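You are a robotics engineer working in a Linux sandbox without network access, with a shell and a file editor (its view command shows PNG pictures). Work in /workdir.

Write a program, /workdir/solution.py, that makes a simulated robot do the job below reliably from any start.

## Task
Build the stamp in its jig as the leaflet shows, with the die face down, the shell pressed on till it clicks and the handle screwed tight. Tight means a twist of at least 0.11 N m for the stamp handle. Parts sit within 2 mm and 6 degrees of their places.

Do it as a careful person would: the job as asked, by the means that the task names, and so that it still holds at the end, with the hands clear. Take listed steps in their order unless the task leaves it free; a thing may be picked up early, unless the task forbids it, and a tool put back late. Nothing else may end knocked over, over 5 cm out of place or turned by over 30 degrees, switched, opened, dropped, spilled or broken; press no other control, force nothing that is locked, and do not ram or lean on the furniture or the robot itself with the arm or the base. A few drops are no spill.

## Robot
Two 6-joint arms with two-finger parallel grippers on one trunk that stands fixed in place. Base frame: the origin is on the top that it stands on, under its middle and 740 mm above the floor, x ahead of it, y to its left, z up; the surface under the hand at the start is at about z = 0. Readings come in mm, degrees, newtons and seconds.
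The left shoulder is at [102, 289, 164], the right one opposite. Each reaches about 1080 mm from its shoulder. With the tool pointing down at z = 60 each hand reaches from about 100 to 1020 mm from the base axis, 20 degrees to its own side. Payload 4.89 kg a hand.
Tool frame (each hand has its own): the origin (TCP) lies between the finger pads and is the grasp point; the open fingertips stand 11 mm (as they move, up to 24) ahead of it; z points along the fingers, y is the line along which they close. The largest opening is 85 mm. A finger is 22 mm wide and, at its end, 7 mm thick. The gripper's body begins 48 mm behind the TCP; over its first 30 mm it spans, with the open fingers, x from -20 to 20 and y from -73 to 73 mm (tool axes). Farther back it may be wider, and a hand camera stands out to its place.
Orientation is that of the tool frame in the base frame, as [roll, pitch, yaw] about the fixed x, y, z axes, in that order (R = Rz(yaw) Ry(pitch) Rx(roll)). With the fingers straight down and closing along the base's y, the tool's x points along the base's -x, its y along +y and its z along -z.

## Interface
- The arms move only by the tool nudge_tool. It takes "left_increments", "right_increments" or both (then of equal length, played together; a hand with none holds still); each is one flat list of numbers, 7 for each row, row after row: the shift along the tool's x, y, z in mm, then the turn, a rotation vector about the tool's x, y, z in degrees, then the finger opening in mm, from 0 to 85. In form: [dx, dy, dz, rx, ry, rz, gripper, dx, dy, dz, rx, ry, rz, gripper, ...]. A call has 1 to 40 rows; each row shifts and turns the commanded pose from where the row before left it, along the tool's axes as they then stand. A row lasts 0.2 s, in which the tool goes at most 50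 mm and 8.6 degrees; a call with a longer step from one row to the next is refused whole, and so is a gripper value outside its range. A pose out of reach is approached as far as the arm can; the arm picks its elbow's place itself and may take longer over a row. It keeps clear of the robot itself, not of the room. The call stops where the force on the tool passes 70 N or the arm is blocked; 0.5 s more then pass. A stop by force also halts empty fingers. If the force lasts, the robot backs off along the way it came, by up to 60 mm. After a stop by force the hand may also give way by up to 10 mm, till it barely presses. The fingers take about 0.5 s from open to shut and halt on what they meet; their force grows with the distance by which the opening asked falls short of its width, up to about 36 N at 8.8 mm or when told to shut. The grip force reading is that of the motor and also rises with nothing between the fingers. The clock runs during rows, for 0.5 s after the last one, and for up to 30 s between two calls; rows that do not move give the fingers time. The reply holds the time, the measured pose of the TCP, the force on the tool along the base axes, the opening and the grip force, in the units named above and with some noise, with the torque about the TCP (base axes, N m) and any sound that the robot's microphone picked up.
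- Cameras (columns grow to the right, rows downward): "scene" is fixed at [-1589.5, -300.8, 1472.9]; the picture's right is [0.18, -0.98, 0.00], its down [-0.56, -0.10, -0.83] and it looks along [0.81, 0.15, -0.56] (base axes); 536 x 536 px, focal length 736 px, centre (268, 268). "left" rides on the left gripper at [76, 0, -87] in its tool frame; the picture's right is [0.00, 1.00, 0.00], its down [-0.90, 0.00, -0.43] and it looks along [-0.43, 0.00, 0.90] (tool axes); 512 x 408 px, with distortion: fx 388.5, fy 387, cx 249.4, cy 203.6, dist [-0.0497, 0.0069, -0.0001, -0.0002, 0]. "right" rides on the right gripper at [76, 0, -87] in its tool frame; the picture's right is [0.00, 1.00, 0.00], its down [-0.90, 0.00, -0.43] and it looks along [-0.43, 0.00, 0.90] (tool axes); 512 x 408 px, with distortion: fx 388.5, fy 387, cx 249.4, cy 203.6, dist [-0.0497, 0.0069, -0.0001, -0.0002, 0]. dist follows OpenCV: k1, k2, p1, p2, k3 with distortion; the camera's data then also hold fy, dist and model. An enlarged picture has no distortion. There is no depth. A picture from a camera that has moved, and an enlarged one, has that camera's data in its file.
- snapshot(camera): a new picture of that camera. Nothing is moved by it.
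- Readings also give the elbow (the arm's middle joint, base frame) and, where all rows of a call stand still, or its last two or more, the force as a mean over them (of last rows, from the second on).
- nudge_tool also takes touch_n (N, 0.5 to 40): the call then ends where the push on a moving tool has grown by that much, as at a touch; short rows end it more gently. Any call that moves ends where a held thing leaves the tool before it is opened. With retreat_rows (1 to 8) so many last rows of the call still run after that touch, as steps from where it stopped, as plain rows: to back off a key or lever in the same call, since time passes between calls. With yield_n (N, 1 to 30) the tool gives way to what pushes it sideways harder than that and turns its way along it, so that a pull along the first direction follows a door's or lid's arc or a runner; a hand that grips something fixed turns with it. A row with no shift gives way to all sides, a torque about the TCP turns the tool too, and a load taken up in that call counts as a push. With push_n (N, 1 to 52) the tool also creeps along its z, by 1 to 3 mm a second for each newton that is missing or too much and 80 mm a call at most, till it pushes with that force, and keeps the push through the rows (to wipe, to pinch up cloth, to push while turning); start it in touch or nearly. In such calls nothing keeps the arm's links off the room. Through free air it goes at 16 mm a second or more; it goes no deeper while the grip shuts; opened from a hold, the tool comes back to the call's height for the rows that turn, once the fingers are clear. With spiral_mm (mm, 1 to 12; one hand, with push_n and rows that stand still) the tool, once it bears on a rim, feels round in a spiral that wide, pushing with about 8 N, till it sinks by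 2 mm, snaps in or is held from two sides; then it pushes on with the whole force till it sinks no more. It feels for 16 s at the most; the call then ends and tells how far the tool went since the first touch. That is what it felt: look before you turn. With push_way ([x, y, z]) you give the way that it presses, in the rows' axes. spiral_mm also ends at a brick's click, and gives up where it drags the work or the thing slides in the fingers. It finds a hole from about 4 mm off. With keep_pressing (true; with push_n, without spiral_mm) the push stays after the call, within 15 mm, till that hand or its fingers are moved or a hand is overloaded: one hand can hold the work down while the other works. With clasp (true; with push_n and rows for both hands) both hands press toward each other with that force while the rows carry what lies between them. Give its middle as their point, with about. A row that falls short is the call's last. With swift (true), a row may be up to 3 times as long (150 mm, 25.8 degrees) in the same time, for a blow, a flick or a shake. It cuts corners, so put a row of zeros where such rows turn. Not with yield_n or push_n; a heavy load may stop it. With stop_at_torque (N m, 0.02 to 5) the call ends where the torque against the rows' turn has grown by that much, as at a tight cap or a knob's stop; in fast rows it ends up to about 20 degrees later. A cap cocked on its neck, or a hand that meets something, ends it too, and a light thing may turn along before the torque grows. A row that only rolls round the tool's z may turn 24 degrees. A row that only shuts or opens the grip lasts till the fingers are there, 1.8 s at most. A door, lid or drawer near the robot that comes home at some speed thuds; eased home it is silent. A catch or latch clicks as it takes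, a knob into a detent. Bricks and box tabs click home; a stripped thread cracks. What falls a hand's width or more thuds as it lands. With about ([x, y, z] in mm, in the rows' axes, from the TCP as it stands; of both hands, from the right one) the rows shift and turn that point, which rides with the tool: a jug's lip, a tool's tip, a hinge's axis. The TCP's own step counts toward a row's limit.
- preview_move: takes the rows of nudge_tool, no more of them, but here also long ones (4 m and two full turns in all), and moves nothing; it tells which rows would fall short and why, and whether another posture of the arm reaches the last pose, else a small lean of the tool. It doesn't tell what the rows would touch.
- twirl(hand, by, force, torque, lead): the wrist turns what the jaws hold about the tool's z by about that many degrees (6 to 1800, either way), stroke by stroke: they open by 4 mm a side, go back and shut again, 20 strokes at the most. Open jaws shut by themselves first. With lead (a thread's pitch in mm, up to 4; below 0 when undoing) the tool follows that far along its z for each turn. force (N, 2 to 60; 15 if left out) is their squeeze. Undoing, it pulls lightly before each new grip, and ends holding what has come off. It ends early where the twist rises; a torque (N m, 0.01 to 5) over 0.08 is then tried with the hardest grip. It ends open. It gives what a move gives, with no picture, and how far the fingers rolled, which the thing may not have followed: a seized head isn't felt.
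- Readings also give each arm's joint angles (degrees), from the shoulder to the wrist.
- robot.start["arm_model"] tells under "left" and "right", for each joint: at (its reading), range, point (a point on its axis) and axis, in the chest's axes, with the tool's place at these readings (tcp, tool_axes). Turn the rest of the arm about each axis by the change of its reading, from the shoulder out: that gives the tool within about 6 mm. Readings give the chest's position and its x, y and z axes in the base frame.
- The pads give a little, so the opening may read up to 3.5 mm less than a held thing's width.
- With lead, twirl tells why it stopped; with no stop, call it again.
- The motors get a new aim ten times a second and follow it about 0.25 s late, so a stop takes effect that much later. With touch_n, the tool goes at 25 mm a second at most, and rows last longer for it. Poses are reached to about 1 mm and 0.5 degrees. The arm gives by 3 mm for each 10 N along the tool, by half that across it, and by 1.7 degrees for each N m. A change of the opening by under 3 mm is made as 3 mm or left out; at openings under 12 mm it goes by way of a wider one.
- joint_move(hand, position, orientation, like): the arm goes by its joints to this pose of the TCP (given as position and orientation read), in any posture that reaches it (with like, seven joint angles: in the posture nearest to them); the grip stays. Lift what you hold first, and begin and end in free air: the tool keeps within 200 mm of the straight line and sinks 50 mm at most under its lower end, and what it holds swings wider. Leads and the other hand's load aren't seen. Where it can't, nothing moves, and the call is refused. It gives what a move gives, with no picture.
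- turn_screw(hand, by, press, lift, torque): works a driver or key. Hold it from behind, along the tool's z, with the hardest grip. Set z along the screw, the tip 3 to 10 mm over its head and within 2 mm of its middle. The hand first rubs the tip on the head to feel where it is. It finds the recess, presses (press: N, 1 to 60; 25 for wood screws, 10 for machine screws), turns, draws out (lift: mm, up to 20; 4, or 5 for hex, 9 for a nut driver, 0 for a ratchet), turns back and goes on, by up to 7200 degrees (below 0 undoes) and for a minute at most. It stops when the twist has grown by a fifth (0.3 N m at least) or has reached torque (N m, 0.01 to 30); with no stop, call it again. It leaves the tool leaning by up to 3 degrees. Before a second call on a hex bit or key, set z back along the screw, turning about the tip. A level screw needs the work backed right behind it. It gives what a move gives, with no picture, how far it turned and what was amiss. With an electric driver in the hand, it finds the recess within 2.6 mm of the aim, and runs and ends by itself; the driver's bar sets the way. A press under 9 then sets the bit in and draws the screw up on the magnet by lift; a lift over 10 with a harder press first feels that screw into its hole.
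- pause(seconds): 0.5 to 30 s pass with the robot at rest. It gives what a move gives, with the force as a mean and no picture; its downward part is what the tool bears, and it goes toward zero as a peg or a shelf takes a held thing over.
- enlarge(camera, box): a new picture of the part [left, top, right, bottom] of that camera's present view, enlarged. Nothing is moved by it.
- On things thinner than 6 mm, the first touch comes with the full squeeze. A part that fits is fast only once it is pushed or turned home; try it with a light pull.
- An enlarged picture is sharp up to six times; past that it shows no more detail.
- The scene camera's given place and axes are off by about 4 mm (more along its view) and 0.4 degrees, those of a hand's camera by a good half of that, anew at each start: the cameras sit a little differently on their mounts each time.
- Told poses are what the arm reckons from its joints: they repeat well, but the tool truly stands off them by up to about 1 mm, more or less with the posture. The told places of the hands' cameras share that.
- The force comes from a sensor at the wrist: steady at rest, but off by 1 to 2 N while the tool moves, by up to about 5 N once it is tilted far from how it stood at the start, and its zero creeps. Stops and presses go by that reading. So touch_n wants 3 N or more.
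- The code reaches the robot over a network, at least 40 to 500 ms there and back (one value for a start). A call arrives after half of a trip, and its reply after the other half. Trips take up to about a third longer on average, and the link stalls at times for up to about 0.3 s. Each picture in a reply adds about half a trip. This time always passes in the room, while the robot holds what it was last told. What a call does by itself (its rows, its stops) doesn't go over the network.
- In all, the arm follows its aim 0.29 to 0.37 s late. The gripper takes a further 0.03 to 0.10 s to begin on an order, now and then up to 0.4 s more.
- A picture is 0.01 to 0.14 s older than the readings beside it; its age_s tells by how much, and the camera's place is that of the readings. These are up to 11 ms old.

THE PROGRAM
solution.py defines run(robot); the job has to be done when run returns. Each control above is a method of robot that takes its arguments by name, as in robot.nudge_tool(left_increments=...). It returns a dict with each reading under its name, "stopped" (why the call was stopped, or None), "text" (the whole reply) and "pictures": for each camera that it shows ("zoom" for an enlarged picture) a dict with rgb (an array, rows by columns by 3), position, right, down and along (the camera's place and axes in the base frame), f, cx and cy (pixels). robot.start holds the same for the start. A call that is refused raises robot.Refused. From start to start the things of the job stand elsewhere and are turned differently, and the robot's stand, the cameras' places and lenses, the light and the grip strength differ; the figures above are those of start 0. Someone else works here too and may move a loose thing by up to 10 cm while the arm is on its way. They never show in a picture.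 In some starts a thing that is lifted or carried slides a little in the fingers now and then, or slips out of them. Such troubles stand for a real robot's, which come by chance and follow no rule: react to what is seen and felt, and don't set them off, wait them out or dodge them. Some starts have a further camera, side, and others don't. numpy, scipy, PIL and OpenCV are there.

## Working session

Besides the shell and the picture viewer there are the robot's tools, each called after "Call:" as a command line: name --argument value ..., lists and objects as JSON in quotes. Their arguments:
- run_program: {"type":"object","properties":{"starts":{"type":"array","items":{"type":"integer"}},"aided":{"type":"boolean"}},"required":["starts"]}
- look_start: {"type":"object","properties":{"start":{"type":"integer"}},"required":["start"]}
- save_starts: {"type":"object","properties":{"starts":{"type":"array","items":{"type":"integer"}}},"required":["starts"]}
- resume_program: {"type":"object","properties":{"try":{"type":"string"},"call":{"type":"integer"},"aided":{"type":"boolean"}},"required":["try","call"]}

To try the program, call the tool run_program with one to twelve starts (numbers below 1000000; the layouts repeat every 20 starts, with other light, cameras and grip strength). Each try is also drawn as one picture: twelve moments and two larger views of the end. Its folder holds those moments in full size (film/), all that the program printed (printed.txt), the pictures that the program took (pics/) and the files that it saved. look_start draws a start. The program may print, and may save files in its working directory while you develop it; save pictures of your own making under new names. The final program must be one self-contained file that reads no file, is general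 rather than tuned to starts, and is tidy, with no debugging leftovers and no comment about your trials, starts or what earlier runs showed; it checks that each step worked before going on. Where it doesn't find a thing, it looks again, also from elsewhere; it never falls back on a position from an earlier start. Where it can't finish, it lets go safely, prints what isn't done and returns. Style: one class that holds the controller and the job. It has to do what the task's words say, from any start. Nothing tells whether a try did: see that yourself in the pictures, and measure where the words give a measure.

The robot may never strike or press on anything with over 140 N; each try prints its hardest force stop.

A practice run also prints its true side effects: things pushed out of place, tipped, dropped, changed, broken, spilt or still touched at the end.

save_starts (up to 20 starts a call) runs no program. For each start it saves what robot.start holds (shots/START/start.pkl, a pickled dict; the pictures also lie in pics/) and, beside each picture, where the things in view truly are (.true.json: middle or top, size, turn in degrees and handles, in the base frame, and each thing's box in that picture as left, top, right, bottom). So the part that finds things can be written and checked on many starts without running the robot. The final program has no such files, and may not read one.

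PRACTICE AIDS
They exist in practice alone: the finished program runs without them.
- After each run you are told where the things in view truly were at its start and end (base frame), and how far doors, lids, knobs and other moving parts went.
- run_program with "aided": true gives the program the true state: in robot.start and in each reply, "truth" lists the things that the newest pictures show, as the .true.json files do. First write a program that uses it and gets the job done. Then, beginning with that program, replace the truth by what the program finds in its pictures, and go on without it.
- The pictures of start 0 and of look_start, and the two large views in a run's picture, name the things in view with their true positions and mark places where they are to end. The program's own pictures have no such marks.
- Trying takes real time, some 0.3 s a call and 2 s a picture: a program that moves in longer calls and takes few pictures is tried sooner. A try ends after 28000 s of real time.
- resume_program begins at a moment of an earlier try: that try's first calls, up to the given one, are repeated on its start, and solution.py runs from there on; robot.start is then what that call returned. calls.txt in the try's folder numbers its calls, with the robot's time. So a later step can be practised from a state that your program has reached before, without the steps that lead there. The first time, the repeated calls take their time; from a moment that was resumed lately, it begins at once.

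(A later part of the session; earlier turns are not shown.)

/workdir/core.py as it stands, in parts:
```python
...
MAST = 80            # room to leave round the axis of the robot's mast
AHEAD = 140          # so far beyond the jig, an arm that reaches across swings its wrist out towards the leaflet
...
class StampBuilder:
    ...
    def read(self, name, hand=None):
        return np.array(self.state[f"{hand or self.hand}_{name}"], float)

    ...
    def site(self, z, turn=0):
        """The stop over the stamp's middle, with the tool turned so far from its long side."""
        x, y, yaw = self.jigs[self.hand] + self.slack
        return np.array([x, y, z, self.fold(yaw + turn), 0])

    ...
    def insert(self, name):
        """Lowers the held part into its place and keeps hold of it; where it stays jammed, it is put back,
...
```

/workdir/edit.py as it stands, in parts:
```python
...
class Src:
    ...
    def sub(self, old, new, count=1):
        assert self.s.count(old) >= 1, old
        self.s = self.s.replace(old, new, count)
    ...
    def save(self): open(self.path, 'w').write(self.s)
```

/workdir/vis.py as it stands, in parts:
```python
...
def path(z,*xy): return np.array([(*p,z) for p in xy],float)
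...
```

```bash
cd /workdir; cat core.py | sed -n 520,1000p
```

```text
            image = np.clip(np.min([(blue + 1.5 * dark - 3.8) / 1.2, blue - 0.8, 2 - red], 0), 0, 1)
            image *= 1 - taken("black") * np.clip(dark - 2.8, 0, 0.6)
            printed = cv2.dilate(red, np.ones((7, 7))) > 0.6
            image = np.where(printed, cv2.morphologyEx(image, cv2.MORPH_CLOSE, np.ones((21, 21))), image)
        else:
            image = np.clip(red / 2, 0, 1) * (1 - taken("red") / 2)
        return np.where(self.hidden(view) > 0, np.float32(0.5), image)

    def enclose(self, views, shape, centre):
        """The pose near a centre in which a model's silhouettes hold most of the likeness."""
        def blurred(size):
            images = [cv2.blur(view["likeness"], (size, size)) for view in views]
            return [np.pad(image[1:-1, 1:-1], 1, constant_values=0.2) - 0.5 for image in images]

        cells = np.moveaxis(np.mgrid[-110:110:4, -110:110:4, 4:72:4], 0, -1).reshape(55, -1, 3) + np.r_[centre[:2], 0]
        fill = [self.sample(image, self.project(view, cells)) for view, image in zip(views, blurred(15))]
        clear = np.linalg.norm((cells[..., None, :] - STANDS)[..., :2], axis=-1).min(-1) > 85
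        chances = (np.exp(12 * np.mean(fill, 0, float)) * clear).ravel()
        places = self.dice.choice(cells.reshape(-1, 3), 4000, p=chances / chances.sum())
        level_or_not = np.tile([(0, 0, 1, 1), (1, 1, 1, 1)], (2000, 1))
        turns = Rotation.from_quat(self.dice.normal(size=(4000, 4)) * level_or_not)
        (points, normals), images = self.skin(shape), blurred(3)
        for size in np.geomspace(7, 1, 10):
            count, back = int(130 + 300 / size), np.swapaxes(turns.as_matrix(), 1, 2)
            spots, faces = (points[:count] - points.mean(0)) @ back + places[:, None], normals[:count] @ back
            scores = 0.05 * np.minimum(spots[..., 2].min(1), 0)
            for view, image in zip(views, images):
                rays = view["position"] - places
                shown = np.abs(np.einsum("npk,nk->np", faces, rays / np.linalg.norm(rays, axis=1)[:, None]))
                scores += (shown * self.sample(image, self.project(view, spots))).mean(1)
            parents = np.repeat(np.argsort(-scores)[:50], 12)
            steps = self.dice.normal(0, size, (600, 6)) * np.tile(np.linspace(0, 1, 12), 50)[:, None]
            places, turns = places[parents] + steps[:, :3], Rotation.from_rotvec(steps[:, 3:] / 18) * turns[parents]
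        return self.thing(shape, places[0] - turns[0].apply(points.mean(0)), turns[0].as_matrix())

    def facing(self, view, thing):
        """1 if the face that a view shows of a part is the one that its pose says, -1 if not, else 0."""
        model, ray = self.models[thing.shape], view["position"] - thing.place
        slope = thing.axes[:, 2] @ ray / np.linalg.norm(ray)
        if not model.badge or abs(slope) < 0.4:
            return 0
        height = np.vstack(model.solids)[:, 2].max() * (slope > 0)
        pixels = self.project(view, self.block(range(-8, 9), range(-4, 5), [height]) @ thing.axes.T + thing.place)
        if self.sample(self.hidden(view), [pixels]).any():
            return 0
        image = self.cue(view, model.badge[0])
        shown = self.sample(image, [pixels]).mean() - np.median(image) > 0.45
        return 1 if shown == (slope * model.badge[1] > 0) else -1

    def locate(self, name, centre):
        """Finds a part near a centre in whatever pose it has fallen; None if it isn't there."""
        self.rise()
        self.opening[self.hand] = 85
        views = []
        by_mast = np.hypot(*centre[:2]) < 2.5 * MAST
        for yaw in (-115, -60, 0, 60, 115) + ((170,) if by_mast else ()):
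            stop = np.r_[centre[:2] + 60 * self.attitude(yaw)[:2, 0], 130, yaw, 0]
            if self.crowding(stop, yaw) < 15 and self.reaches(stop) and self.move(stop):
                views.append(self.view())
        return self.pose(views, name, centre) if len(views) > 2 else None

    def pose(self, views, name, centre):
        """The pose that agrees best with the views, tried either way up; a poor match is sought anew."""
        views = [dict(view, likeness=self.likeness(view, name)) for view in views]
        guesses = []
        for _ in range(3):
            found = self.enclose(views, name, centre)
            over = found.axes * (1, -1, -1)
            for guess in found, self.thing(name, found.place + (found.axes - over) @ self.skin(name)[0].mean(0), over):
                for size in (1, 0.6):
                    guess = self.fit(views, guess, 4 * size * np.eye(3), 9 * size * np.eye(3))
                guesses.append(guess)
            if max(guess.score for guess in guesses) > 0.5:
                break
        thing = max(guesses, key=lambda guess: guess.score + guess.axes[2, 2] / 25
                    + np.mean([self.facing(view, guess) for view in views]) / 2)
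        if self.ready(thing):
            vars(thing).update(vars(self.stood(name, thing)))
        return thing if thing.score > 0.35 else None

    # Handling

    def site(self, z, turn=0):
        """The stop over the stamp's middle, with the tool turned so far from its long side."""
        x, y, yaw = self.jigs[self.hand] + self.slack
        return np.array([x, y, z, self.fold(yaw + turn), 0])

    def free_spot(self):
        """A stop on the bare table, with room across it for the hand to lean."""
        side = SIDE[self.hand]
        spots = self.block(np.arange(140, 380, 20), np.arange(-240, 241, 20), [0])
        room = np.min([self.gaps(spots + y * Y).min(0) + abs(y) / 4 for y in range(-120, 121, 40)], 0)
        costs = np.linalg.norm(spots - (200, -80 * side, 0), axis=1) - 20 * np.minimum(room, 58)
        stops = [np.r_[spot, 90 * side, 0] for spot in spots[np.argsort(costs)[:40]]]
        ways = np.array([(0, 0, HUB, -180, 0), (0, 0, 30, -180, 0), (0, -40, HUB, 0, SLANT), (0, -40, 50, 0, SLANT),
                         (0, 40, 40, 0, TIPPED)]) * (1, side, 1, side, 1)
        return next((stop for stop in stops if self.reaches(*stop + ways)), stops[0])

    def under_fingers(self, place, yaw, width, spare):
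        across = np.outer((1, -1), width / 2 + np.linspace(0, spare / 2 + 8, 5)).ravel()
        return self.block(np.linspace(-11, 11, 5), across, [0]) @ self.turn("z", yaw).T + place

    def proper_grips(self, thing):
        """The grips on an upright part with which it goes into the jig."""
        for (rank, (turn, width, tips)), spare in product(enumerate(PARTS[thing.shape].grips), (16, 8)):
            yaw = self.heading(thing.axes) + turn
            room = self.gaps(self.under_fingers(thing.place, yaw, width, spare)).min()
            if room > 1:
                yield thing.place + tips * Z, yaw, width, spare, rank - 3 * min(room, 5)

    def rough_grips(self, thing):
        """The grips on a part that lies anyhow; the more of it comes between the pads, the better."""
        points, up = self.skin(thing.shape)[0] @ thing.axes.T + thing.place, self.up(thing)
        ways = [(np.cross(Z, up), 0)]
        if abs(up[2]) > 0.7:
            ways = [(way, 8 * abs(way[2])) for way in thing.axes.T[:2]] + [(np.cross(Z, up), 15)]
        for (way, cost), offset, spare in product(ways, (0, -8, 8, -16, 16), (16, 8)):
            yaw = np.degrees(np.arctan2(-way[0], way[1]))
            axes = self.turn("z", yaw)
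            across = points @ axes[:, 1]
            widest = np.mean([points[side > side.max() - 3].mean(0) for side in (across, -across)], 0)
            place = widest * (1, 1, 0) + offset * axes[:, 0]
            _, y, z = ((points - place) @ axes)[np.abs((points - place) @ axes[:, 0]) < 11].T
            if len(y) < 50:
                continue
            place += (y.min() + y.max()) / 2 * axes[:, 1]
            faces = z[y < y.min() + 3], z[y > y.max() - 3]
            floor = self.floor(self.under_fingers(place, yaw, np.ptp(y), spare), 1).max()
            tips = max(floor + 1.5, min(face.min() for face in faces) + 1, min(face.max() for face in faces) - 17)
            area = min(np.sum(face > tips) for face in faces)
            if area > 10:
                yield place + tips * Z, yaw, np.ptp(y), spare, cost + abs(offset) / 8 - 4 * np.log(area)

    def drawback(self, place, yaw):
        """What speaks against any grip: a wound wrist, the mast close by, and having just missed with it."""
        misses = sum(np.abs(np.r_[place[:2], yaw] - missed).max() < 8 for missed in self.missed)
        return abs(yaw) / 120 + self.crowding(place, yaw) / 5 + 4 * misses

    def grips(self, thing, about=None):
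        """The ways to take a thing from above, the best first; with about, those near that yaw."""
        proper = list(self.proper_grips(thing)) if self.ready(thing) else []
        found = [SimpleNamespace(place=place, yaw=turned, width=width, opening=width + spare, proper=bool(proper),
                                 cost=cost - spare / 4 + self.drawback(place, turned))
                 for place, yaw, width, spare, cost in proper or self.rough_grips(thing)
                 for turned in self.fold(yaw) + np.array([0, -180, 180])
                 if abs(turned) < 200 and (about is None or abs(turned - about) < 45)]
        return sorted(found, key=lambda grip: grip.cost)

    def choose_grip(self, thing):
        """The best grip that an arm reaches; changes arms where the present one can't."""
        grips = self.grips(thing)[:16]
        if not grips:
            return None
        far = "right" if thing.place[1] > 0 else "left"
        first = OTHER[far] if thing.place[0] > self.site(0)[0] + AHEAD else self.hand
        for hand, swing in ((first, self.swing[OTHER[first]] or 90), (OTHER[first], 90), (far, -30), (far, 120)):
            self.use(hand, swing)
            self.move(self.site(HUB, 90))
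            for grip in grips:
                low = grip.place[2] + self.tip(grip.width)
                if self.reaches(*((*grip.place[:2], z, grip.yaw, 0) for z in (HUB, low))):
                    return grip
        raise RuntimeError(f"the {thing.shape} is out of reach")

    def look_at(self, thing, yaw):
        """Measures a thing on the table from just above it; None if it isn't there, or not that way up."""
        middle = self.middle(thing)
        self.opening[self.hand] = 85
        self.move((*middle[:2], HUB, yaw, 0), (*middle[:2], 80 + middle[2], yaw, 0))
        view = self.view(middle, 55)
        thing = self.fit([view], thing, (10 * X, 10 * Y), [15 * Z])
        return thing if thing.score > 0.65 and self.facing(view, thing) >= 0 else None

    def holding(self):
        return self.opening[self.hand] + 3 < self.read("grip_width") < self.held.width + 2

    def seize(self, thing, grip, stop):
        """Comes down along the fingers to a stop, shuts them on a thing and notes where it sits in them."""
        way = 35 * self.attitude(*stop[3:])[:, 2]
        self.opening[self.hand] = min(grip.opening, 85)
        if not (self.move(stop - np.r_[way, 0, 0]) and self.shift(stop[:3] - self.here()[:3], 4, touch_n=6)):
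            return False
        self.grip(grip.width - 10)
        place, axes = self.tool()
        self.held = self.thing(thing.shape, (thing.place - place) @ axes * (1, 0, 1), axes.T @ thing.axes)
        self.held.width, self.held.proper, self.held.origin = grip.width, grip.proper, self.here()
        if not self.holding():
            self.release()
        return self.held is not None

    def release(self):
        """Opens the fingers, and tells how the thing lay in them."""
        (place, axes), held = self.tool(), self.held
        self.grip(held.width + 18)
        self.held, self.left_at = None, place
        return self.thing(held.shape, place + axes @ held.place, axes @ held.axes)

    def pick(self, thing):
        """Takes a thing from above."""
        grip = chosen = self.choose_grip(thing)
        if not chosen:
            return False
        if self.ready(thing) or thing.shape == "lying handle":
            thing = self.look_at(thing, grip.yaw)
            grip = thing and next(iter(self.grips(thing, grip.yaw)), None)
        else:
            self.move((*grip.place[:2], HUB, grip.yaw, 0))
        if grip and self.seize(thing, grip, np.r_[grip.place + self.tip(grip.width) * Z, grip.yaw, 0]):
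            return True
        self.missed.append(np.r_[chosen.place[:2], chosen.yaw])
        return False

    def hang(self, stop):
        """How far the held thing and the fingertips reach below the tool's origin at a stop."""
        points = np.r_[self.corners(self.held), self.block((-11, 11), [0], [self.tip(self.held.width)])]
        return -(points @ self.attitude(*stop[3:])[2]).min()

    def carry(self, stop):
        """Takes the held thing over a stop, keeping it just clear of what lies below; false if it was lost."""
        start = self.here()
        span = np.abs(stop - start)
        stops = np.linspace(start, stop, int(max(np.hypot(*span[:2]) / 24, np.hypot(*span[3:]) / 7)) + 2)
        unseen = STUD if set(self.todo[1:]) - set(self.things) else 6
        floor = maximum_filter1d(np.maximum(self.floor(stops, 50), unseen), 3)
        stops[:, 2] = floor + 8 + [self.hang(point) for point in stops]
        stops[:2, 2] = np.maximum(stops[:2, 2], start[2] + 8)
        if self.to_height(stops[0, 2], 10) and self.move(*stops[1:]) and self.holding():
            return True
        if self.holding():
            self.rise(self.held.origin[2] + STUD + 8)
            self.move(np.r_[self.held.origin[:2], self.here()[2], self.held.origin[3:]])
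            self.set_down()
        else:
            self.release()
            self.left_at[:2] -= (self.left_at - start[:3])[:2] * min(0.5, 40 / (np.hypot(*span[:2]) + 1))
        return False

    def set_down(self):
        """Lowers the held thing till it is borne, and lets go."""
        low = self.hang(self.here())
        for _ in range(2):
            if self.here()[2] > low + 3:
                self.to_height(low - 4, 2, touch_n=4)
        return self.release()

    def tip_over(self, thing):
        """Takes a thing on the free spot at a slant and turns it upright, or from its back onto its side."""
        yaw, tilt = 90 * SIDE[self.hand], np.degrees(np.arccos(max(self.up(thing)[2], -1)))
        pitch = max(TIPPED, SLANT + 90 - tilt) if tilt > 125 else TIPPED
        self.rise()
        if thing.shape == "lying handle":
            thing = self.look_at(self.thing(thing.shape, thing.place * (1, 1, 0), thing.axes), yaw)
        grip = thing and next(iter(self.grips(thing, yaw)), None)
        if not grip:
            return None
        pads = np.r_[grip.place[:2], max(grip.place[2] + 8, 13.5)]
        stop = np.r_[pads - (self.tip(grip.width) - 7) * self.attitude(grip.yaw, SLANT)[:, 2], grip.yaw, SLANT]
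        self.move((*stop[:2], HUB, *stop[3:]))
        if not (self.seize(thing, grip, stop) and self.carry(np.r_[pads, yaw, pitch])):
            return None
        thing = self.set_down()
        self.grip(grip.width + 30)
        self.shift(-45 * self.tool()[1][:, 2])
        self.move((*self.here()[:2], HUB + 15, yaw, pitch + 15), (*pads[:2], HUB + 15, yaw / 2, 0))
        return thing

    def put_right(self, name):
        """Lays the held part on a free spot, and tips it there unless its top is up."""
        stop = self.free_spot()
        if (self.attitude(stop[3]) @ self.up(self.held))[1] * SIDE[self.hand] > 0:
            stop[3] *= -1
        thing = self.set_down() if self.carry(stop) else None
        for _ in range(2):
            if thing and self.up(thing)[2] < 0.7:
                thing = self.tip_over(thing)
        if thing and name == "handle":
            self.things[name] = self.stood(name, thing)

    # The job

    def probe(self, name):
        """Feels with both fingertips how much higher a part stands in the jig than it should."""
        part = PARTS[name]
        level = part.top + self.tip(part.feel)
        self.opening[self.hand] = part.feel
        self.move(self.site(level + max(STUD + 8 - part.top, 12), 90))
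        self.to_height(level + 2 * LOW, 2, touch_n=5)
        return self.here()[2] - level

    def tamp(self):
        """With the fingertips on a part, presses it down and rubs it to and fro, which slides it off a ledge."""
        rows = [(*0.9 * sign * axis, 0, 0, 0) for axis in (X, Y) for sign in np.repeat((1, -1, -1, 1), 4)]
        self.shift(-3 * Z, 1)
        self.play([STILL] * 4 + rows + [STILL] * 2, push_n=5)

    def seated(self, name):
        """Checks by sight and by touch that a part lies in its place."""
        self.rise(95)
        self.opening[self.hand] = 85
        self.move(self.site(100, 90))
        x, y, yaw = self.jigs[self.hand]
        thing = self.thing(name, (x, y, PARTS[name].seat), self.turn("z", yaw))
        if name != "die":
            walls = self.mirrored(self.block((29.4, 36.4), (0, 26.5), (12, 18)),
                                  self.block((13, 30), (19.4, 26.5), (12, 18)))
            seen = self.fit([self.view(self.middle(thing))], thing, (5 * X, 5 * Y), [8 * Z],
                            [wall @ thing.axes.T + (x, y, 0) for wall in walls])
            slack = np.r_[seen.place[:2] - (x, y), self.fold(self.heading(seen.axes) - yaw)]
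            if seen.score < 0.5 or np.linalg.norm(slack[:2]) > 2 or abs(slack[2]) > 3:
                return False
            if name != "felt":
                self.slack = slack
        excess = self.probe(name)
        for _ in range(3):
            if 1.3 < excess < 10:
                self.tamp()
                excess = self.probe(name)
        if not LOW < excess < HIGH:
            return False
        self.things[name] = thing
        return name != "shell" or self.click(name)

    def click(self, name):
        """With the fingertips on a part, presses harder step by step till the shell is heard to snap."""
        idle, level = self.read("contact_force")[2], self.here()[2]
        while self.heard.rfind("snap") <= self.heard.rfind("pop"):
            if self.read("contact_force")[2] - idle > 45 or self.here()[2] < level - 5:
                raise RuntimeError("the shell did not click")
            self.shift(-2 * Z, 1)
        self.rise(level + 15)
        if not LOW < self.probe(name) < HIGH:
            raise RuntimeError(f"the {name} does not sit at its height")
        return True

    def roll(self, step, count, **options):
        """Turns the held handle about the stud, following the thread."""
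        place, axes = self.tool()
        about = (self.site(place[2])[:3] - place) @ axes
        rows = [[0, 0, PITCH * step / 360, 0, 0, step]] * count + [STILL] * 3
        return self.play(rows, about=about.tolist(), **options)

    def twist(self):
        return np.mean([self.call("pause", seconds=0.5)[f"{self.hand}_ft_torque"][2] for _ in range(5)])

    def tighten(self):
        """Takes the handle and turns it in small steps till the wrist feels the twist; false if it turns freely."""
        idle = self.twist()
        self.grip(20)
        for step in range(24):
            self.roll(2, 1)
            twist = self.twist() - idle
            if twist > TWIST or step > 2 and twist < 0.04:
                break
        return twist > TWIST

    def screw(self):
        """Turns the held handle home in half turns, and tightens it; false if it fell off."""
        start = np.r_[self.site(self.here()[2])[:3], 90, 0]
        for _ in range(16):
            self.shift(-1.5 * Z)
            free = self.roll(6, round((self.here()[3] + 90) / 6), stop_at_torque=0.08)
            start[2] -= PITCH * (start[3] - self.here()[3]) / 360
            self.grip(46)
            self.move(start)
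            self.settle(start)
            if not free and self.tighten():
                self.release()
                self.rise(start[2] + 30)
                self.probe("handle")
                return self.click("handle")
            self.grip(20)
            if not self.holding():
                self.release()
                return False
        raise RuntimeError("the handle did not screw down tight")

    def retake(self):
        """Takes hold of a handle that is felt to stand on the stud."""
        part = PARTS["handle"]
        _, width, tips = part.grips[0]
        stop = np.r_[self.site(part.seat + tips + self.tip(width))[:3], 90, 0]
        self.rise(stop[2] + 35)
        if not HIGH < self.probe("handle") < 9:
            return False
        self.rise(stop[2] + 35)
        grip = SimpleNamespace(width=width, opening=width + 16, proper=True)
        return self.seize(self.thing("handle", self.site(part.seat)[:3], np.eye(3)), grip, stop)

    def insert(self, name):
        """Lowers the held part into its place and keeps hold of it; where it stays jammed, it is put back,
        unless the shell has snapped on, for then the whole stamp could come along."""
        stop, origin = self.site(0, 0 if abs(self.held.axes[0, 0]) > 0.7 else 90), self.held.origin
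        if name == "handle":
            stop[3] = 90
        elif abs(stop[3]) > 80 and stop[3] * origin[3] < 0:
            stop[3] += np.copysign(180, origin[3])
        stop[:2] -= (self.attitude(stop[3]) @ self.held.place)[:2]
        if name in ("die", "felt"):
            rest = goal = COLLAR + 0.7 + self.tip(self.held.width)
        else:
            rest = origin[2] + PARTS[name].seat
            goal = rest - 2
        if not self.carry(stop):
            return
        stop[2] = self.here()[2]
        if self.settle(stop):
            self.to_height(goal, 2, touch_n=5)
            if self.holding() and self.here()[2] > rest + JAM:
                self.play([STILL] * 3, push_n=8, spiral_mm=3)
        jammed = self.here()[2] > rest + (5 if name in ("frame", "shell") else JAM)
        if not self.holding():
            self.release()
        elif jammed and "snap" not in self.heard and self.carry(origin):
            self.set_down()

    def install(self, name):
        """Works on a part, as it is found to lie, till it is in its place."""
        near = None
        for _ in range(TRIES):
            thing = self.find(name, near)
            self.left_at = self.middle(thing)
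            picked = self.pick(thing)
            if picked and self.held.proper:
                self.insert(name)
            elif picked:
                self.put_right(name)
            if self.held and name != "handle":
                self.release()
            at_jig = np.hypot(*(self.left_at - self.site(0)[:3])[:2]) < 45
            if name == "handle":
                done = (self.held or at_jig and self.retake()) and self.screw()
            else:
                done = at_jig and self.seated(name)
            if done:
                return
            near = self.left_at if name not in self.things and (picked or near is None) else None
        raise RuntimeError(f"the {name} would not go into its place")

    def build(self):
        try:
            for hand in SIDE:
                self.move((*self.here(hand)[:2], 400, 0, 0), hand=hand)
            self.use("right")
            while self.todo:
                self.install(self.todo[0])
                del self.todo[0]
            print("The stamp is built.")
        except (RuntimeError, self.robot.Refused) as trouble:
            print(f"Not done: {', '.join(self.todo)} ({trouble}).")
            if self.held:
                self.set_down()
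        self.rise(200)


def run(robot):
    StampBuilder(robot).build()
```

```bash
cd /workdir; cat edit.py; echo ------; cat ahead.py; echo ------; cat dev.py; echo -----; cat summ.sh; echo ----; cat drop2.py; ls runs | tail -20
```

```text
import re
class Src:
    def __init__(self, path='core.py'): self.path = path; self.s = open(path).read()
    def sub(self, old, new, count=1):
        assert self.s.count(old) >= 1, old
        self.s = self.s.replace(old, new, count)
    def span(self, name):
        m = re.search(r'(    @staticmethod\n)?    def %s\(.*?(?=\n\n    (?:def |@static|# )|\n\n\ndef )' % name, self.s, re.S)
        assert m, name
        return m
    def method(self, name, new):
        m = self.span(name); s = self.s
        self.s = s[:m.start()] + new.strip('\n') + s[m.end():] if new else s[:m.start()] + s[m.end() + 2:]
    def after(self, name, new):
        m = self.span(name); s = self.s
        self.s = s[:m.end()] + '\n\n' + new.strip('\n') + s[m.end():]
    def save(self): open(self.path, 'w').write(self.s)
------


# ---------------- development experiment: parts are first laid farther ahead ----------------
def experiment(b, truth, say):
    rng = np.random.default_rng(int(b.robot.start['pictures']['left']['rgb'].sum()) % 100003 + SEED)
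    for hand in SIDE: b.move((*b.here(hand)[:2], 400, 0, 0), hand=hand)
    b.use('right'); b.search(b.todo)
    b.robot.snapshot(camera='scene'); L = truth['leaflet']; A = b.turn('z', L['yaw'])
    names = sorted((n for n in PARTS if n in b.things), key=lambda n: -b.things[n].place[0])[:2]
    for name in names:
        thing = b.things.pop(name)
        for _ in range(200):
            angle = np.radians(rng.uniform(-50, 50)); spot = thing.place + rng.uniform(70, 100) * np.array([np.cos(angle), np.sin(angle), 0])
            u = np.abs((spot - L['centre']) @ A)
            if max(u[0] - 210, u[1] - 96) > 35 and b.gaps(spot[None]).min() > 45: break
        else: b.things[name] = thing; continue
        if not b.pick(thing): continue
        stop = np.r_[spot, b.here()[3], 0]
        if b.reaches(stop + (0, 0, 60, 0, 0), stop + (0, 0, 22, 0, 0)) and b.carry(stop): b.things[name] = b.set_down()
        if b.held: b.things[name] = b.set_down()
        where = b.here()[:4].round().tolist(); b.rise(); b.move((260, 0, 130, 0, 0)); b.robot.snapshot(camera='scene')
        say('LAID', name, b.hand, where, 'leaflet', L['centre'], '->', truth['leaflet']['centre'])
    b.things = {k: v for k, v in b.things.items() if k not in PARTS}; b.missed = []
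    b.move((320, 0, 350, 0, 0)); b.use('right')
    move0, skip = b.move, [2]
    def move(*a, **k):
        if skip[0]: skip[0] -= 1; return True
        return move0(*a, **k)
    b.move = move
------


# ---------------- development wrapper ----------------
def _dev():
    import time, functools, pickle
    S = StampBuilder; log = open('log.txt', 'w', buffering=1); depth = [0]; truth = {}; count = [0]
    def short(v):
        if isinstance(v, SimpleNamespace):
            d = dict(vars(v))
            if 'axes' in d:
                A = d.pop('axes'); d['yaw'] = S.heading(A)
                if A[2, 2] < 0.9999: d['tilt'] = float(round(np.degrees(np.arccos(A[2, 2]))))
            return '<' + ' '.join(f'{k}={short(x)}' for k, x in d.items() if k != 'seen') + '>'
        if isinstance(v, dict): return 'view' if 'rgb' in v else str(v)
        if isinstance(v, (list, tuple, np.ndarray)): return '[' + ','.join(short(x) for x in v) + ']'
        if isinstance(v, (float, np.floating)): return (f'{v:.2f}' if abs(v) < 3 else f'{v:.1f}').rstrip('0').rstrip('.')
        return str(v)
    def say(*a): print('  ' * depth[0] + ' '.join(map(str, a)), file=log)
    def tr(name):
        for k, t in truth.items():
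            if name.split()[-1] in k and ('stamp' in k or 'felt' in k): return f"true {short(t['centre'])} y{t['yaw']} t{t['tilt']}"
        return ''
    def wrap(name):
        f = getattr(S, name)
        @functools.wraps(f)
        def g(self, *a, **k):
            say(f'{name}({",".join(short(x) for x in a)}) t={self.state["time"]} #{count[0]}'); depth[0] += 1
            try: r = f(self, *a, **k)
            finally: depth[0] -= 1
            if name == 'carry' and r and 'handle' in self.held.shape and truth: self.robot.snapshot(camera=self.hand); say('HELD', tr('handle'))
            say(f'<{name} -> {short(r)} @{short(self.here())} w={self.read("grip_width")}', tr(a[0]) if name in ('locate', 'seated', 'put_right') else '', f'T={self.read("ft_torque")[2]} F={self.read("contact_force")}' if name == 'roll' else '')
            return r
        setattr(S, name, g)
    for n in 'install pick insert seated probe click search calibrate swing_to carry set_down screw roll settle look_at choose_grip seize locate put_right tip_over free_spot tamp drag retake'.split():
        if hasattr(S, n): wrap(n)
    def draw(self, view, r, screens=()):
        im = view['rgb'][..., ::-1].copy(); hid = self.hidden(view, screens)
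        for u in self.outline(view, r.shape, r.place, r.axes)[1] if r else []:
            ok = self.sample(hid, [[u]])[0, 0] == 0
            cv2.circle(im, tuple(int(c) for c in u * 16), 16 if 'dist' not in view else 6, (0, 255, 0) if ok else (255, 0, 255), -1, cv2.LINE_AA, 4)
        cv2.putText(im, f'{count[0]} {r and r.shape} {getattr(r, "score", 0):.2f}', (3, im.shape[0] - 6), 0, .6, (0, 255, 255), 2)
        return im
    fit0 = S.fit
    def fit(self, views, guess, *a, **k):
        r = fit0(self, views, guess, *a, **k); view = views[0]; shape = guess.shape
        if len(views) > 1:
            if a[0][0][0] < 3: say('pose', short(r))
            return r
        if 'dist' not in view and shape != 'jig' or 'dist' in view and r.score > self.models[shape].least:
            say('spot' if 'dist' in view else 'fit', short(r), 'from', short(guess.place), tr(shape), f'#{count[0]}')
        if 'dist' not in view and shape != 'jig':
            m = self.models[shape]
            if m.badge:
                px = self.project(view, self.block(range(-8, 9), range(-4, 5), [np.vstack(m.solids)[:, 2].max()]) @ r.axes.T + r.place); im = self.cue(view, m.badge[0])
                say('BADGE', shape, round(float(self.sample(im, [px]).mean() - np.median(im)), 2), self.facing(view, r), tr(shape))
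            cv2.imwrite(f'fit{count[0]:03d}.jpg', draw(self, view, r, a[2] if len(a) > 2 else ()))
        return r
    S.fit = fit
    pose0 = S.pose
    def pose(self, views, name, centre):
        r = pose0(self, views, name, centre)
        pickle.dump([dict(name=name, views=views, truth=dict(truth), things=dict(self.things), centre=centre, jig=self.jigs[self.hand])], open(f'loc{count[0]:03d}.pkl', 'wb'))
        cv2.imwrite(f'loc{count[0]:03d}.jpg', np.hstack([draw(self, v, r) for v in (views[0], views[-2])]))
        return r
    S.pose = pose
    class Link:
        def __init__(s, robot): s.r = robot; s.start = robot.start; s.Refused = robot.Refused
        def __getattr__(s, k):
            f = getattr(s.r, k)
            def g(**a):
                r = f(**a); count[0] += 1
                for t in r.get('truth', []): truth[t['name']] = t
                h = 'left' if 'left_increments' in a or a.get('hand') == 'left' else 'right'
                if k != 'preview_move' and (r.get('stopped') or r.get('heard') or 'reach' in r['text']):
                    say('!', k, f'#{count[0]}', str(r.get('stopped'))[:110], r.get('heard') or '', r.get(h + '_position'), 'F', r.get(h + '_contact_force'), 'w', r.get(h + '_grip_width'), 'SHORT ' + r['text'][r['text'].find('reach') - 80:][:200].replace('\n', ' ') if 'reach' in r['text'] else '')
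                return r
            return g
    def run(robot):
        t0 = time.process_time(); b = S(Link(robot))
        if 'experiment' in globals(): experiment(b, truth, say)
        try: b.build()
        finally: say('cpu', time.process_time() - t0, b.jigs)
    return run
run = _dev()
-----
#!/bin/bash
# one line per run: events other than the plain flow
for f in "$@"; do echo "$(basename $f): $(grep -E "^install|DROP|<locate|<retake|<tamp|sank|gave up|left the tool|<seize -> False|<look_at -> None|<seated -> False|<tip_over -> None|SHORT|blocked|pop|crack|<search|<calibrate|<carry -> False" $f/log.txt | sed -E -e 's/^install\((..).*/|\1/' -e 's/^ *DROP.*/D/' -e 's/^ *<locate -> None.*/Lnone/' -e 's/^ *<locate.* t([0-9]+) *$/L\1/' -e 's/^ *<locate.*/L/' -e 's/^ *<retake -> (.).*/R\1/' -e 's/.*<tamp.*/tamp/' -e 's/.*sank.*/spiral/' -e 's/.*left the tool.*/slip/' -e 's/.*<seize.*/miss/' -e 's/.*<look_at.*/gone/' -e 's/.*<seated.*/x/' -e 's/.*<tip_over.*/tipfail/' -e 's/.*SHORT.*/SHORT/' -e 's/.*blocked.*/BLOCKED/' -e 's/.*<search.*/s/' -e 's/.*<calibrate.*/cal/' -e 's/.*<carry.*/cF/' -e 's/.* pop .*/POP/' | cut -c1-40 | tr '\n' ' ')"; done
----


# ---------------- development experiment: the fingers are opened on purpose during some carries ----------------
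def experiment(b, truth, say):
    rng = np.random.default_rng(int(b.robot.start['pictures']['left']['rgb'].sum()) % 100003 + SEED)
    left = dict(DROPS); S = StampBuilder
    insert0, play0 = b.insert, b.play
    armed = [None]
    def insert(name):
        if left.get(name, 0) > 0:
            left[name] -= 1; armed[0] = rng.choice([rng.uniform(0, 15), rng.uniform(10, 50), rng.uniform(30, 95)])
        return insert0(name)
    def play(rows, hand=None, **o):
        if armed[0] is None or not b.held or len(rows) < 5 or o or np.abs(np.array(rows)[:, :2]).sum() < 25: return play0(rows, hand, **o)
        togo = np.cumsum(np.linalg.norm(np.array(rows)[::-1, :2], axis=1))[::-1]
        k = int(np.argmax(togo <= armed[0])); k = max(k - 1, 0)
        R = np.array(rows)
        if armed[0] < 15: R[max(k - 1, 0), :2] += rng.normal(0, 2.5, 2); R[max(k - 1, 0), 5] *= 0.5
        say('DROP', b.held.shape, 'at', round(armed[0]), 'row', k, 'of', len(rows)); armed[0] = None
        flat = [float(v) for i, r in enumerate(R[:40]) for v in (*r, b.opening[b.hand] if i < k else b.held.width + 8)]
        b.call('nudge_tool', **{f'{b.hand}_increments': flat})
        return False
    b.insert, b.play = insert, play
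050_start400
050_start401
050_start403
050_start407
050_start408
050_start409
050_start410
050_start411
050_start414
050_start415
050_start418
050_start419
051_start410
051_start412
051_start413
051_start421
051_start427
051_start430
051_start431
051_start439
```

```bash
cd /workdir; cat > /tmp/e.py <<'EOF'
import sys; sys.path.insert(0, '/workdir')
from edit import Src
s = Src()
s.sub('''        views = []
        by_mast = np.hypot(*centre[:2]) < 2.5 * MAST
        for yaw in (-115, -60, 0, 60, 115) + ((170,) if by_mast else ()):
''', '''        views, yaws = [], (-115, -60, 0, 60, 115)
        if centre[0] > self.site(0)[0] + AHEAD:
            yaws = (-80, -40, 0, 40, 80)
        elif np.hypot(*centre[:2]) < 2.5 * MAST:
            yaws += (170,)
        for yaw in yaws:
''')
s.sub("AHEAD = 140          # so far beyond the jig, an arm that reaches across swings its wrist out towards the leaflet",
      "AHEAD = 140          # so far beyond the jig, the hand has to mind the leaflet")
s.save()
EOF
python /tmp/e.py; diff core_051.py core.py; grep -n "locate\|LAID" runs/051_start410/log.txt | head; (cat core.py; echo "SEED = 1"; cat ahead.py dev.py) > solution.py; python -c "import ast;ast.parse(open('solution.py').read())"
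```

```text
31c31
< AHEAD = 140          # so far beyond the jig, an arm that reaches across swings its wrist out towards the leaflet
---
> AHEAD = 140          # so far beyond the jig, the hand has to mind the leaflet
573,575c573,578
<         views = []
<         by_mast = np.hypot(*centre[:2]) < 2.5 * MAST
<         for yaw in (-115, -60, 0, 60, 115) + ((170,) if by_mast else ()):
---
>         views, yaws = [], (-115, -60, 0, 60, 115)
>         if centre[0] > self.site(0)[0] + AHEAD:
>             yaws = (-80, -40, 0, 40, 80)
>         elif np.hypot(*centre[:2]) < 2.5 * MAST:
>             yaws += (170,)
>         for yaw in yaws:
44:LAID die right [531.0, 106.0, 33.0, -78.0] leaflet [605.0, -134.0, 133.0] -> [608.0, -133.0, 133.0]
64:LAID handle right [482.0, -253.0, 31.0, 81.0] leaflet [605.0, -134.0, 133.0] -> [608.0, -133.0, 133.0]
134:  locate(die,[532.2,106.4,25.4]) t=266.6 #146
137:  <locate -> <shape=die place=[582.1,144.2,0] score=0.62 yaw=-169.1> @[557.7,51.7,130.4,115.2,-0.2] w=85.2 true [581,144,5] y11.0 t0 
275:  locate(handle,[199.1,92,27.5]) t=477.6 #259
278:  <locate -> <shape=handle place=[198.5,108.4,0] score=0.9 yaw=-66.9> @[224.6,37.2,129.4,115,-0.1] w=85.2 true [198,108,28] y-78.0 t0 
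```

Call:
run_program --starts '[410,401,407,409,411,414,418,430]' --aided true

```text
start 410: the program ran to its end; ended at 696 s after 367 calls; force stops 0; side effects: none; picture: runs/052_start410/film.png
truly, at the start (base frame, mm): stamp frame middle [312.0, -225.0, 8.0], turned -56.0 degrees; stamp die middle [472.0, 160.0, 5.0], turned 12.0 degrees; ink felt middle [220.0, 219.0, 5.0], turned 6.0 degrees; stamp shell middle [221.0, -193.0, 14.0], turned 121.0 degrees; stamp handle middle [395.0, -274.0, 14.0], turned -30.0 degrees; box of label rolls middle [700.0, -650.0, 31.0], turned -97.0 degrees; leaflet middle [605.0, -134.0, 133.0], turned -85.0 degrees
truly, at the end (base frame, mm): stamp frame middle [340.0, -100.0, 20.0], turned -91.0 degrees; stamp die middle [340.0, -100.0, 17.0], turned 89.0 degrees; ink felt middle [340.0, -100.0, 27.0], turned 89.0 degrees; stamp shell middle [340.0, -100.0, 33.0], turned 89.0 degrees; stamp handle middle [340.0, -100.0, 66.0], turned -44.0 degrees; leaflet middle [605.0, -134.0, 133.0], turned -85.0 degrees
The stamp is built.

start 401: the program ran to its end; ended at 662 s after 299 calls; force stops 0; side effects: none; picture: runs/052_start401/film.png
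truly, at the start (base frame, mm): stamp handle middle [463.0, 25.0, 14.0], turned -35.0 degrees; leaflet middle [630.0, 107.0, 133.0], turned -88.0 degrees; pack of photo paper middle [662.0, 557.0, 39.0], turned -93.0 degrees; pack of photo paper middle [660.0, 560.0, 13.0], turned -86.0 degrees
truly, at the end (base frame, mm): stamp frame middle [340.0, 0.0, 20.0], turned -91.0 degrees; stamp shell middle [340.0, 0.0, 33.0], turned -91.0 degrees; stamp handle middle [340.0, 0.0, 66.0], turned -79.0 degrees; leaflet middle [630.0, 107.0, 133.0], turned -88.0 degrees
The stamp is built.

start 407: the program ran to its end; ended at 759 s after 335 calls; force stops 0; side effects: none; picture: runs/052_start407/film.png
truly, at the start (base frame, mm): stamp frame middle [293.0, -92.0, 8.0], turned -22.0 degrees; stamp die middle [313.0, 197.0, 5.0], turned -15.0 degrees; ink felt middle [437.0, 344.0, 5.0], turned 114.0 degrees; stamp shell middle [404.0, 208.0, 14.0], turned -130.0 degrees; stamp handle middle [362.0, -110.0, 14.0], turned 170.0 degrees; pack of photo paper middle [662.0, 657.0, 39.0], turned -93.0 degrees; pack of photo paper middle [660.0, 660.0, 13.0], turned -86.0 degrees; leaflet middle [633.0, 218.0, 133.0], turned -80.0 degrees
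truly, at the end (base frame, mm): stamp frame middle [340.0, 100.0, 20.0], turned -91.0 degrees; stamp die middle [341.0, 100.0, 17.0], turned -91.0 degrees; ink felt middle [341.0, 100.0, 27.0], turned 89.0 degrees; stamp shell middle [340.0, 100.0, 33.0], turned -91.0 degrees; stamp handle middle [340.0, 100.0, 66.0], turned 105.0 degrees; leaflet middle [633.0, 218.0, 133.0], turned -80.0 degrees
The stamp is built.

start 409: the program ran to its end; ended at 683 s after 345 calls; force stops 0; side effects: none; picture: runs/052_start409/film.png
truly, at the start (base frame, mm): stamp frame middle [337.0, 129.0, 8.0], turned -83.0 degrees; stamp die middle [185.0, 45.0, 5.0], turned 167.0 degrees; ink felt middle [467.0, 110.0, 5.0], turned -78.0 degrees; stamp shell middle [370.0, -154.0, 14.0], turned -42.0 degrees; stamp handle middle [235.0, -47.0, 14.0], turned -82.0 degrees; leaflet middle [648.0, 33.0, 133.0], turned -90.0 degrees; box of label rolls middle [700.0, -550.0, 31.0], turned -97.0 degrees; pack of photo paper middle [662.0, 557.0, 39.0], turned -93.0 degrees
truly, at the end (base frame, mm): stamp frame middle [340.0, 0.0, 20.0], turned -91.0 degrees; stamp die middle [340.0, 0.0, 17.0], turned 89.0 degrees; ink felt middle [340.0, 0.0, 27.0], turned -91.0 degrees; stamp shell middle [340.0, 0.0, 33.0], turned -91.0 degrees; stamp handle middle [340.0, 0.0, 66.0], turned 110.0 degrees; leaflet middle [648.0, 33.0, 133.0], turned -90.0 degrees
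The stamp is built.

start 411: the program ran to its end; ended at 814 s after 369 calls; force stops 0; side effects: none; picture: runs/052_start411/film.png
truly, at the start (base frame, mm): leaflet middle [503.0, -134.0, 133.0], turned -91.0 degrees; pack of photo paper middle [562.0, 557.0, 39.0], turned -93.0 degrees; pack of photo paper middle [560.0, 560.0, 13.0], turned -86.0 degrees; box of label rolls middle [600.0, -550.0, 31.0], turned -97.0 degrees
truly, at the end (base frame, mm): stamp frame middle [240.0, 0.0, 20.0], turned 89.0 degrees; stamp shell middle [240.0, 0.0, 33.0], turned -91.0 degrees; stamp handle middle [240.0, 0.0, 66.0], turned 98.0 degrees; leaflet middle [503.0, -134.0, 133.0], turned -91.0 degrees
The stamp is built.

start 414: the program ran to its end; ended at 640 s after 340 calls; force stops 0; side effects: none; picture: runs/052_start414/film.png
truly, at the start (base frame, mm): stamp frame middle [470.0, 98.0, 8.0], turned 113.0 degrees; stamp die middle [238.0, 66.0, 5.0], turned 71.0 degrees; ink felt middle [243.0, 304.0, 5.0], turned -9.0 degrees; stamp shell middle [471.0, -72.0, 14.0], turned -43.0 degrees; stamp handle middle [307.0, -117.0, 14.0], turned -164.0 degrees; leaflet middle [641.0, -117.0, 133.0], turned -85.0 degrees; pack of photo paper middle [662.0, 557.0, 39.0], turned -93.0 degrees; pack of photo paper middle [660.0, 560.0, 13.0], turned -86.0 degrees
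truly, at the end (base frame, mm): stamp frame middle [340.0, 0.0, 20.0], turned 89.0 degrees; stamp die middle [340.0, 0.0, 17.0], turned 89.0 degrees; ink felt middle [340.0, 0.0, 27.0], turned -91.0 degrees; stamp shell middle [340.0, 0.0, 33.0], turned -91.0 degrees; stamp handle middle [340.0, 0.0, 66.0], turned -63.0 degrees; leaflet middle [641.0, -117.0, 133.0], turned -85.0 degrees
The stamp is built.

start 418: the program ran to its end; ended at 663 s after 348 calls; force stops 0; side effects: none; picture: runs/052_start418/film.png
truly, at the start (base frame, mm): stamp frame middle [266.0, 71.0, 8.0], turned -22.0 degrees; stamp die middle [363.0, 229.0, 5.0], turned 127.0 degrees; ink felt middle [395.0, -126.0, 5.0], turned -38.0 degrees; stamp shell middle [419.0, -268.0, 14.0], turned -33.0 degrees; stamp handle middle [239.0, -133.0, 14.0], turned 11.0 degrees; leaflet middle [586.0, -3.0, 133.0], turned -87.0 degrees; box of label rolls middle [700.0, -550.0, 31.0], turned -97.0 degrees
truly, at the end (base frame, mm): stamp frame middle [340.0, 0.0, 20.0], turned -91.0 degrees; stamp die middle [341.0, 0.0, 17.0], turned 89.0 degrees; ink felt middle [341.0, 1.0, 27.0], turned -91.0 degrees; stamp shell middle [340.0, 0.0, 33.0], turned -91.0 degrees; stamp handle middle [340.0, 0.0, 66.0], turned 117.0 degrees; leaflet middle [587.0, -1.0, 133.0], turned -86.0 degrees
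The stamp is built.

start 430: the program ran to its end; ended at 769 s after 373 calls; force stops 0; side effects: none; picture: runs/052_start430/film.png
truly, at the start (base frame, mm): stamp frame middle [312.0, -225.0, 8.0], turned -56.0 degrees; stamp die middle [472.0, 160.0, 5.0], turned 12.0 degrees; ink felt middle [220.0, 219.0, 5.0], turned 6.0 degrees; stamp shell middle [221.0, -193.0, 14.0], turned 121.0 degrees; stamp handle middle [395.0, -274.0, 14.0], turned -30.0 degrees; leaflet middle [605.0, -134.0, 133.0], turned -85.0 degrees; pack of photo paper middle [662.0, 457.0, 39.0], turned -93.0 degrees; pack of photo paper middle [660.0, 460.0, 13.0], turned -86.0 degrees
truly, at the end (base frame, mm): stamp frame middle [339.0, -99.0, 20.0], turned -90.0 degrees; stamp die middle [340.0, -99.0, 17.0], turned 90.0 degrees; ink felt middle [340.0, -99.0, 27.0], turned 90.0 degrees; stamp shell middle [339.0, -99.0, 33.0], turned 90.0 degrees; stamp handle middle [339.0, -99.0, 66.0], turned -60.0 degrees; leaflet middle [606.0, -137.0, 133.0], turned -84.0 degrees
The stamp is built.
```

```bash
cd /workdir; ./summ.sh runs/052_*; cp core.py core_052.py; (cat core.py; echo "SEED = 9; DROPS = dict(frame=1, die=2, felt=1, shell=1, handle=2)"; cat drop2.py dev.py) > solution.py
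```

```text
052_start401: s cal s |fr s cal |di |fe |sh |ha 
052_start407: s cal s |fr s |di miss L0 |fe |sh cal |ha 
052_start409: s cal s |fr s |di miss L0 |fe cal |sh |ha 
052_start410: s cal s gone |fr s |di |fe |sh |ha slip cF L85 
052_start411: s cal s cal |fr s |di |fe |sh slip |ha 
052_start414: s cal s |fr s cal |di |fe |sh slip |ha 
052_start418: s cal s |fr s |di |fe |sh |ha 
052_start430: s cal s |fr s gone L0 |di cal |fe |sh |ha 
```

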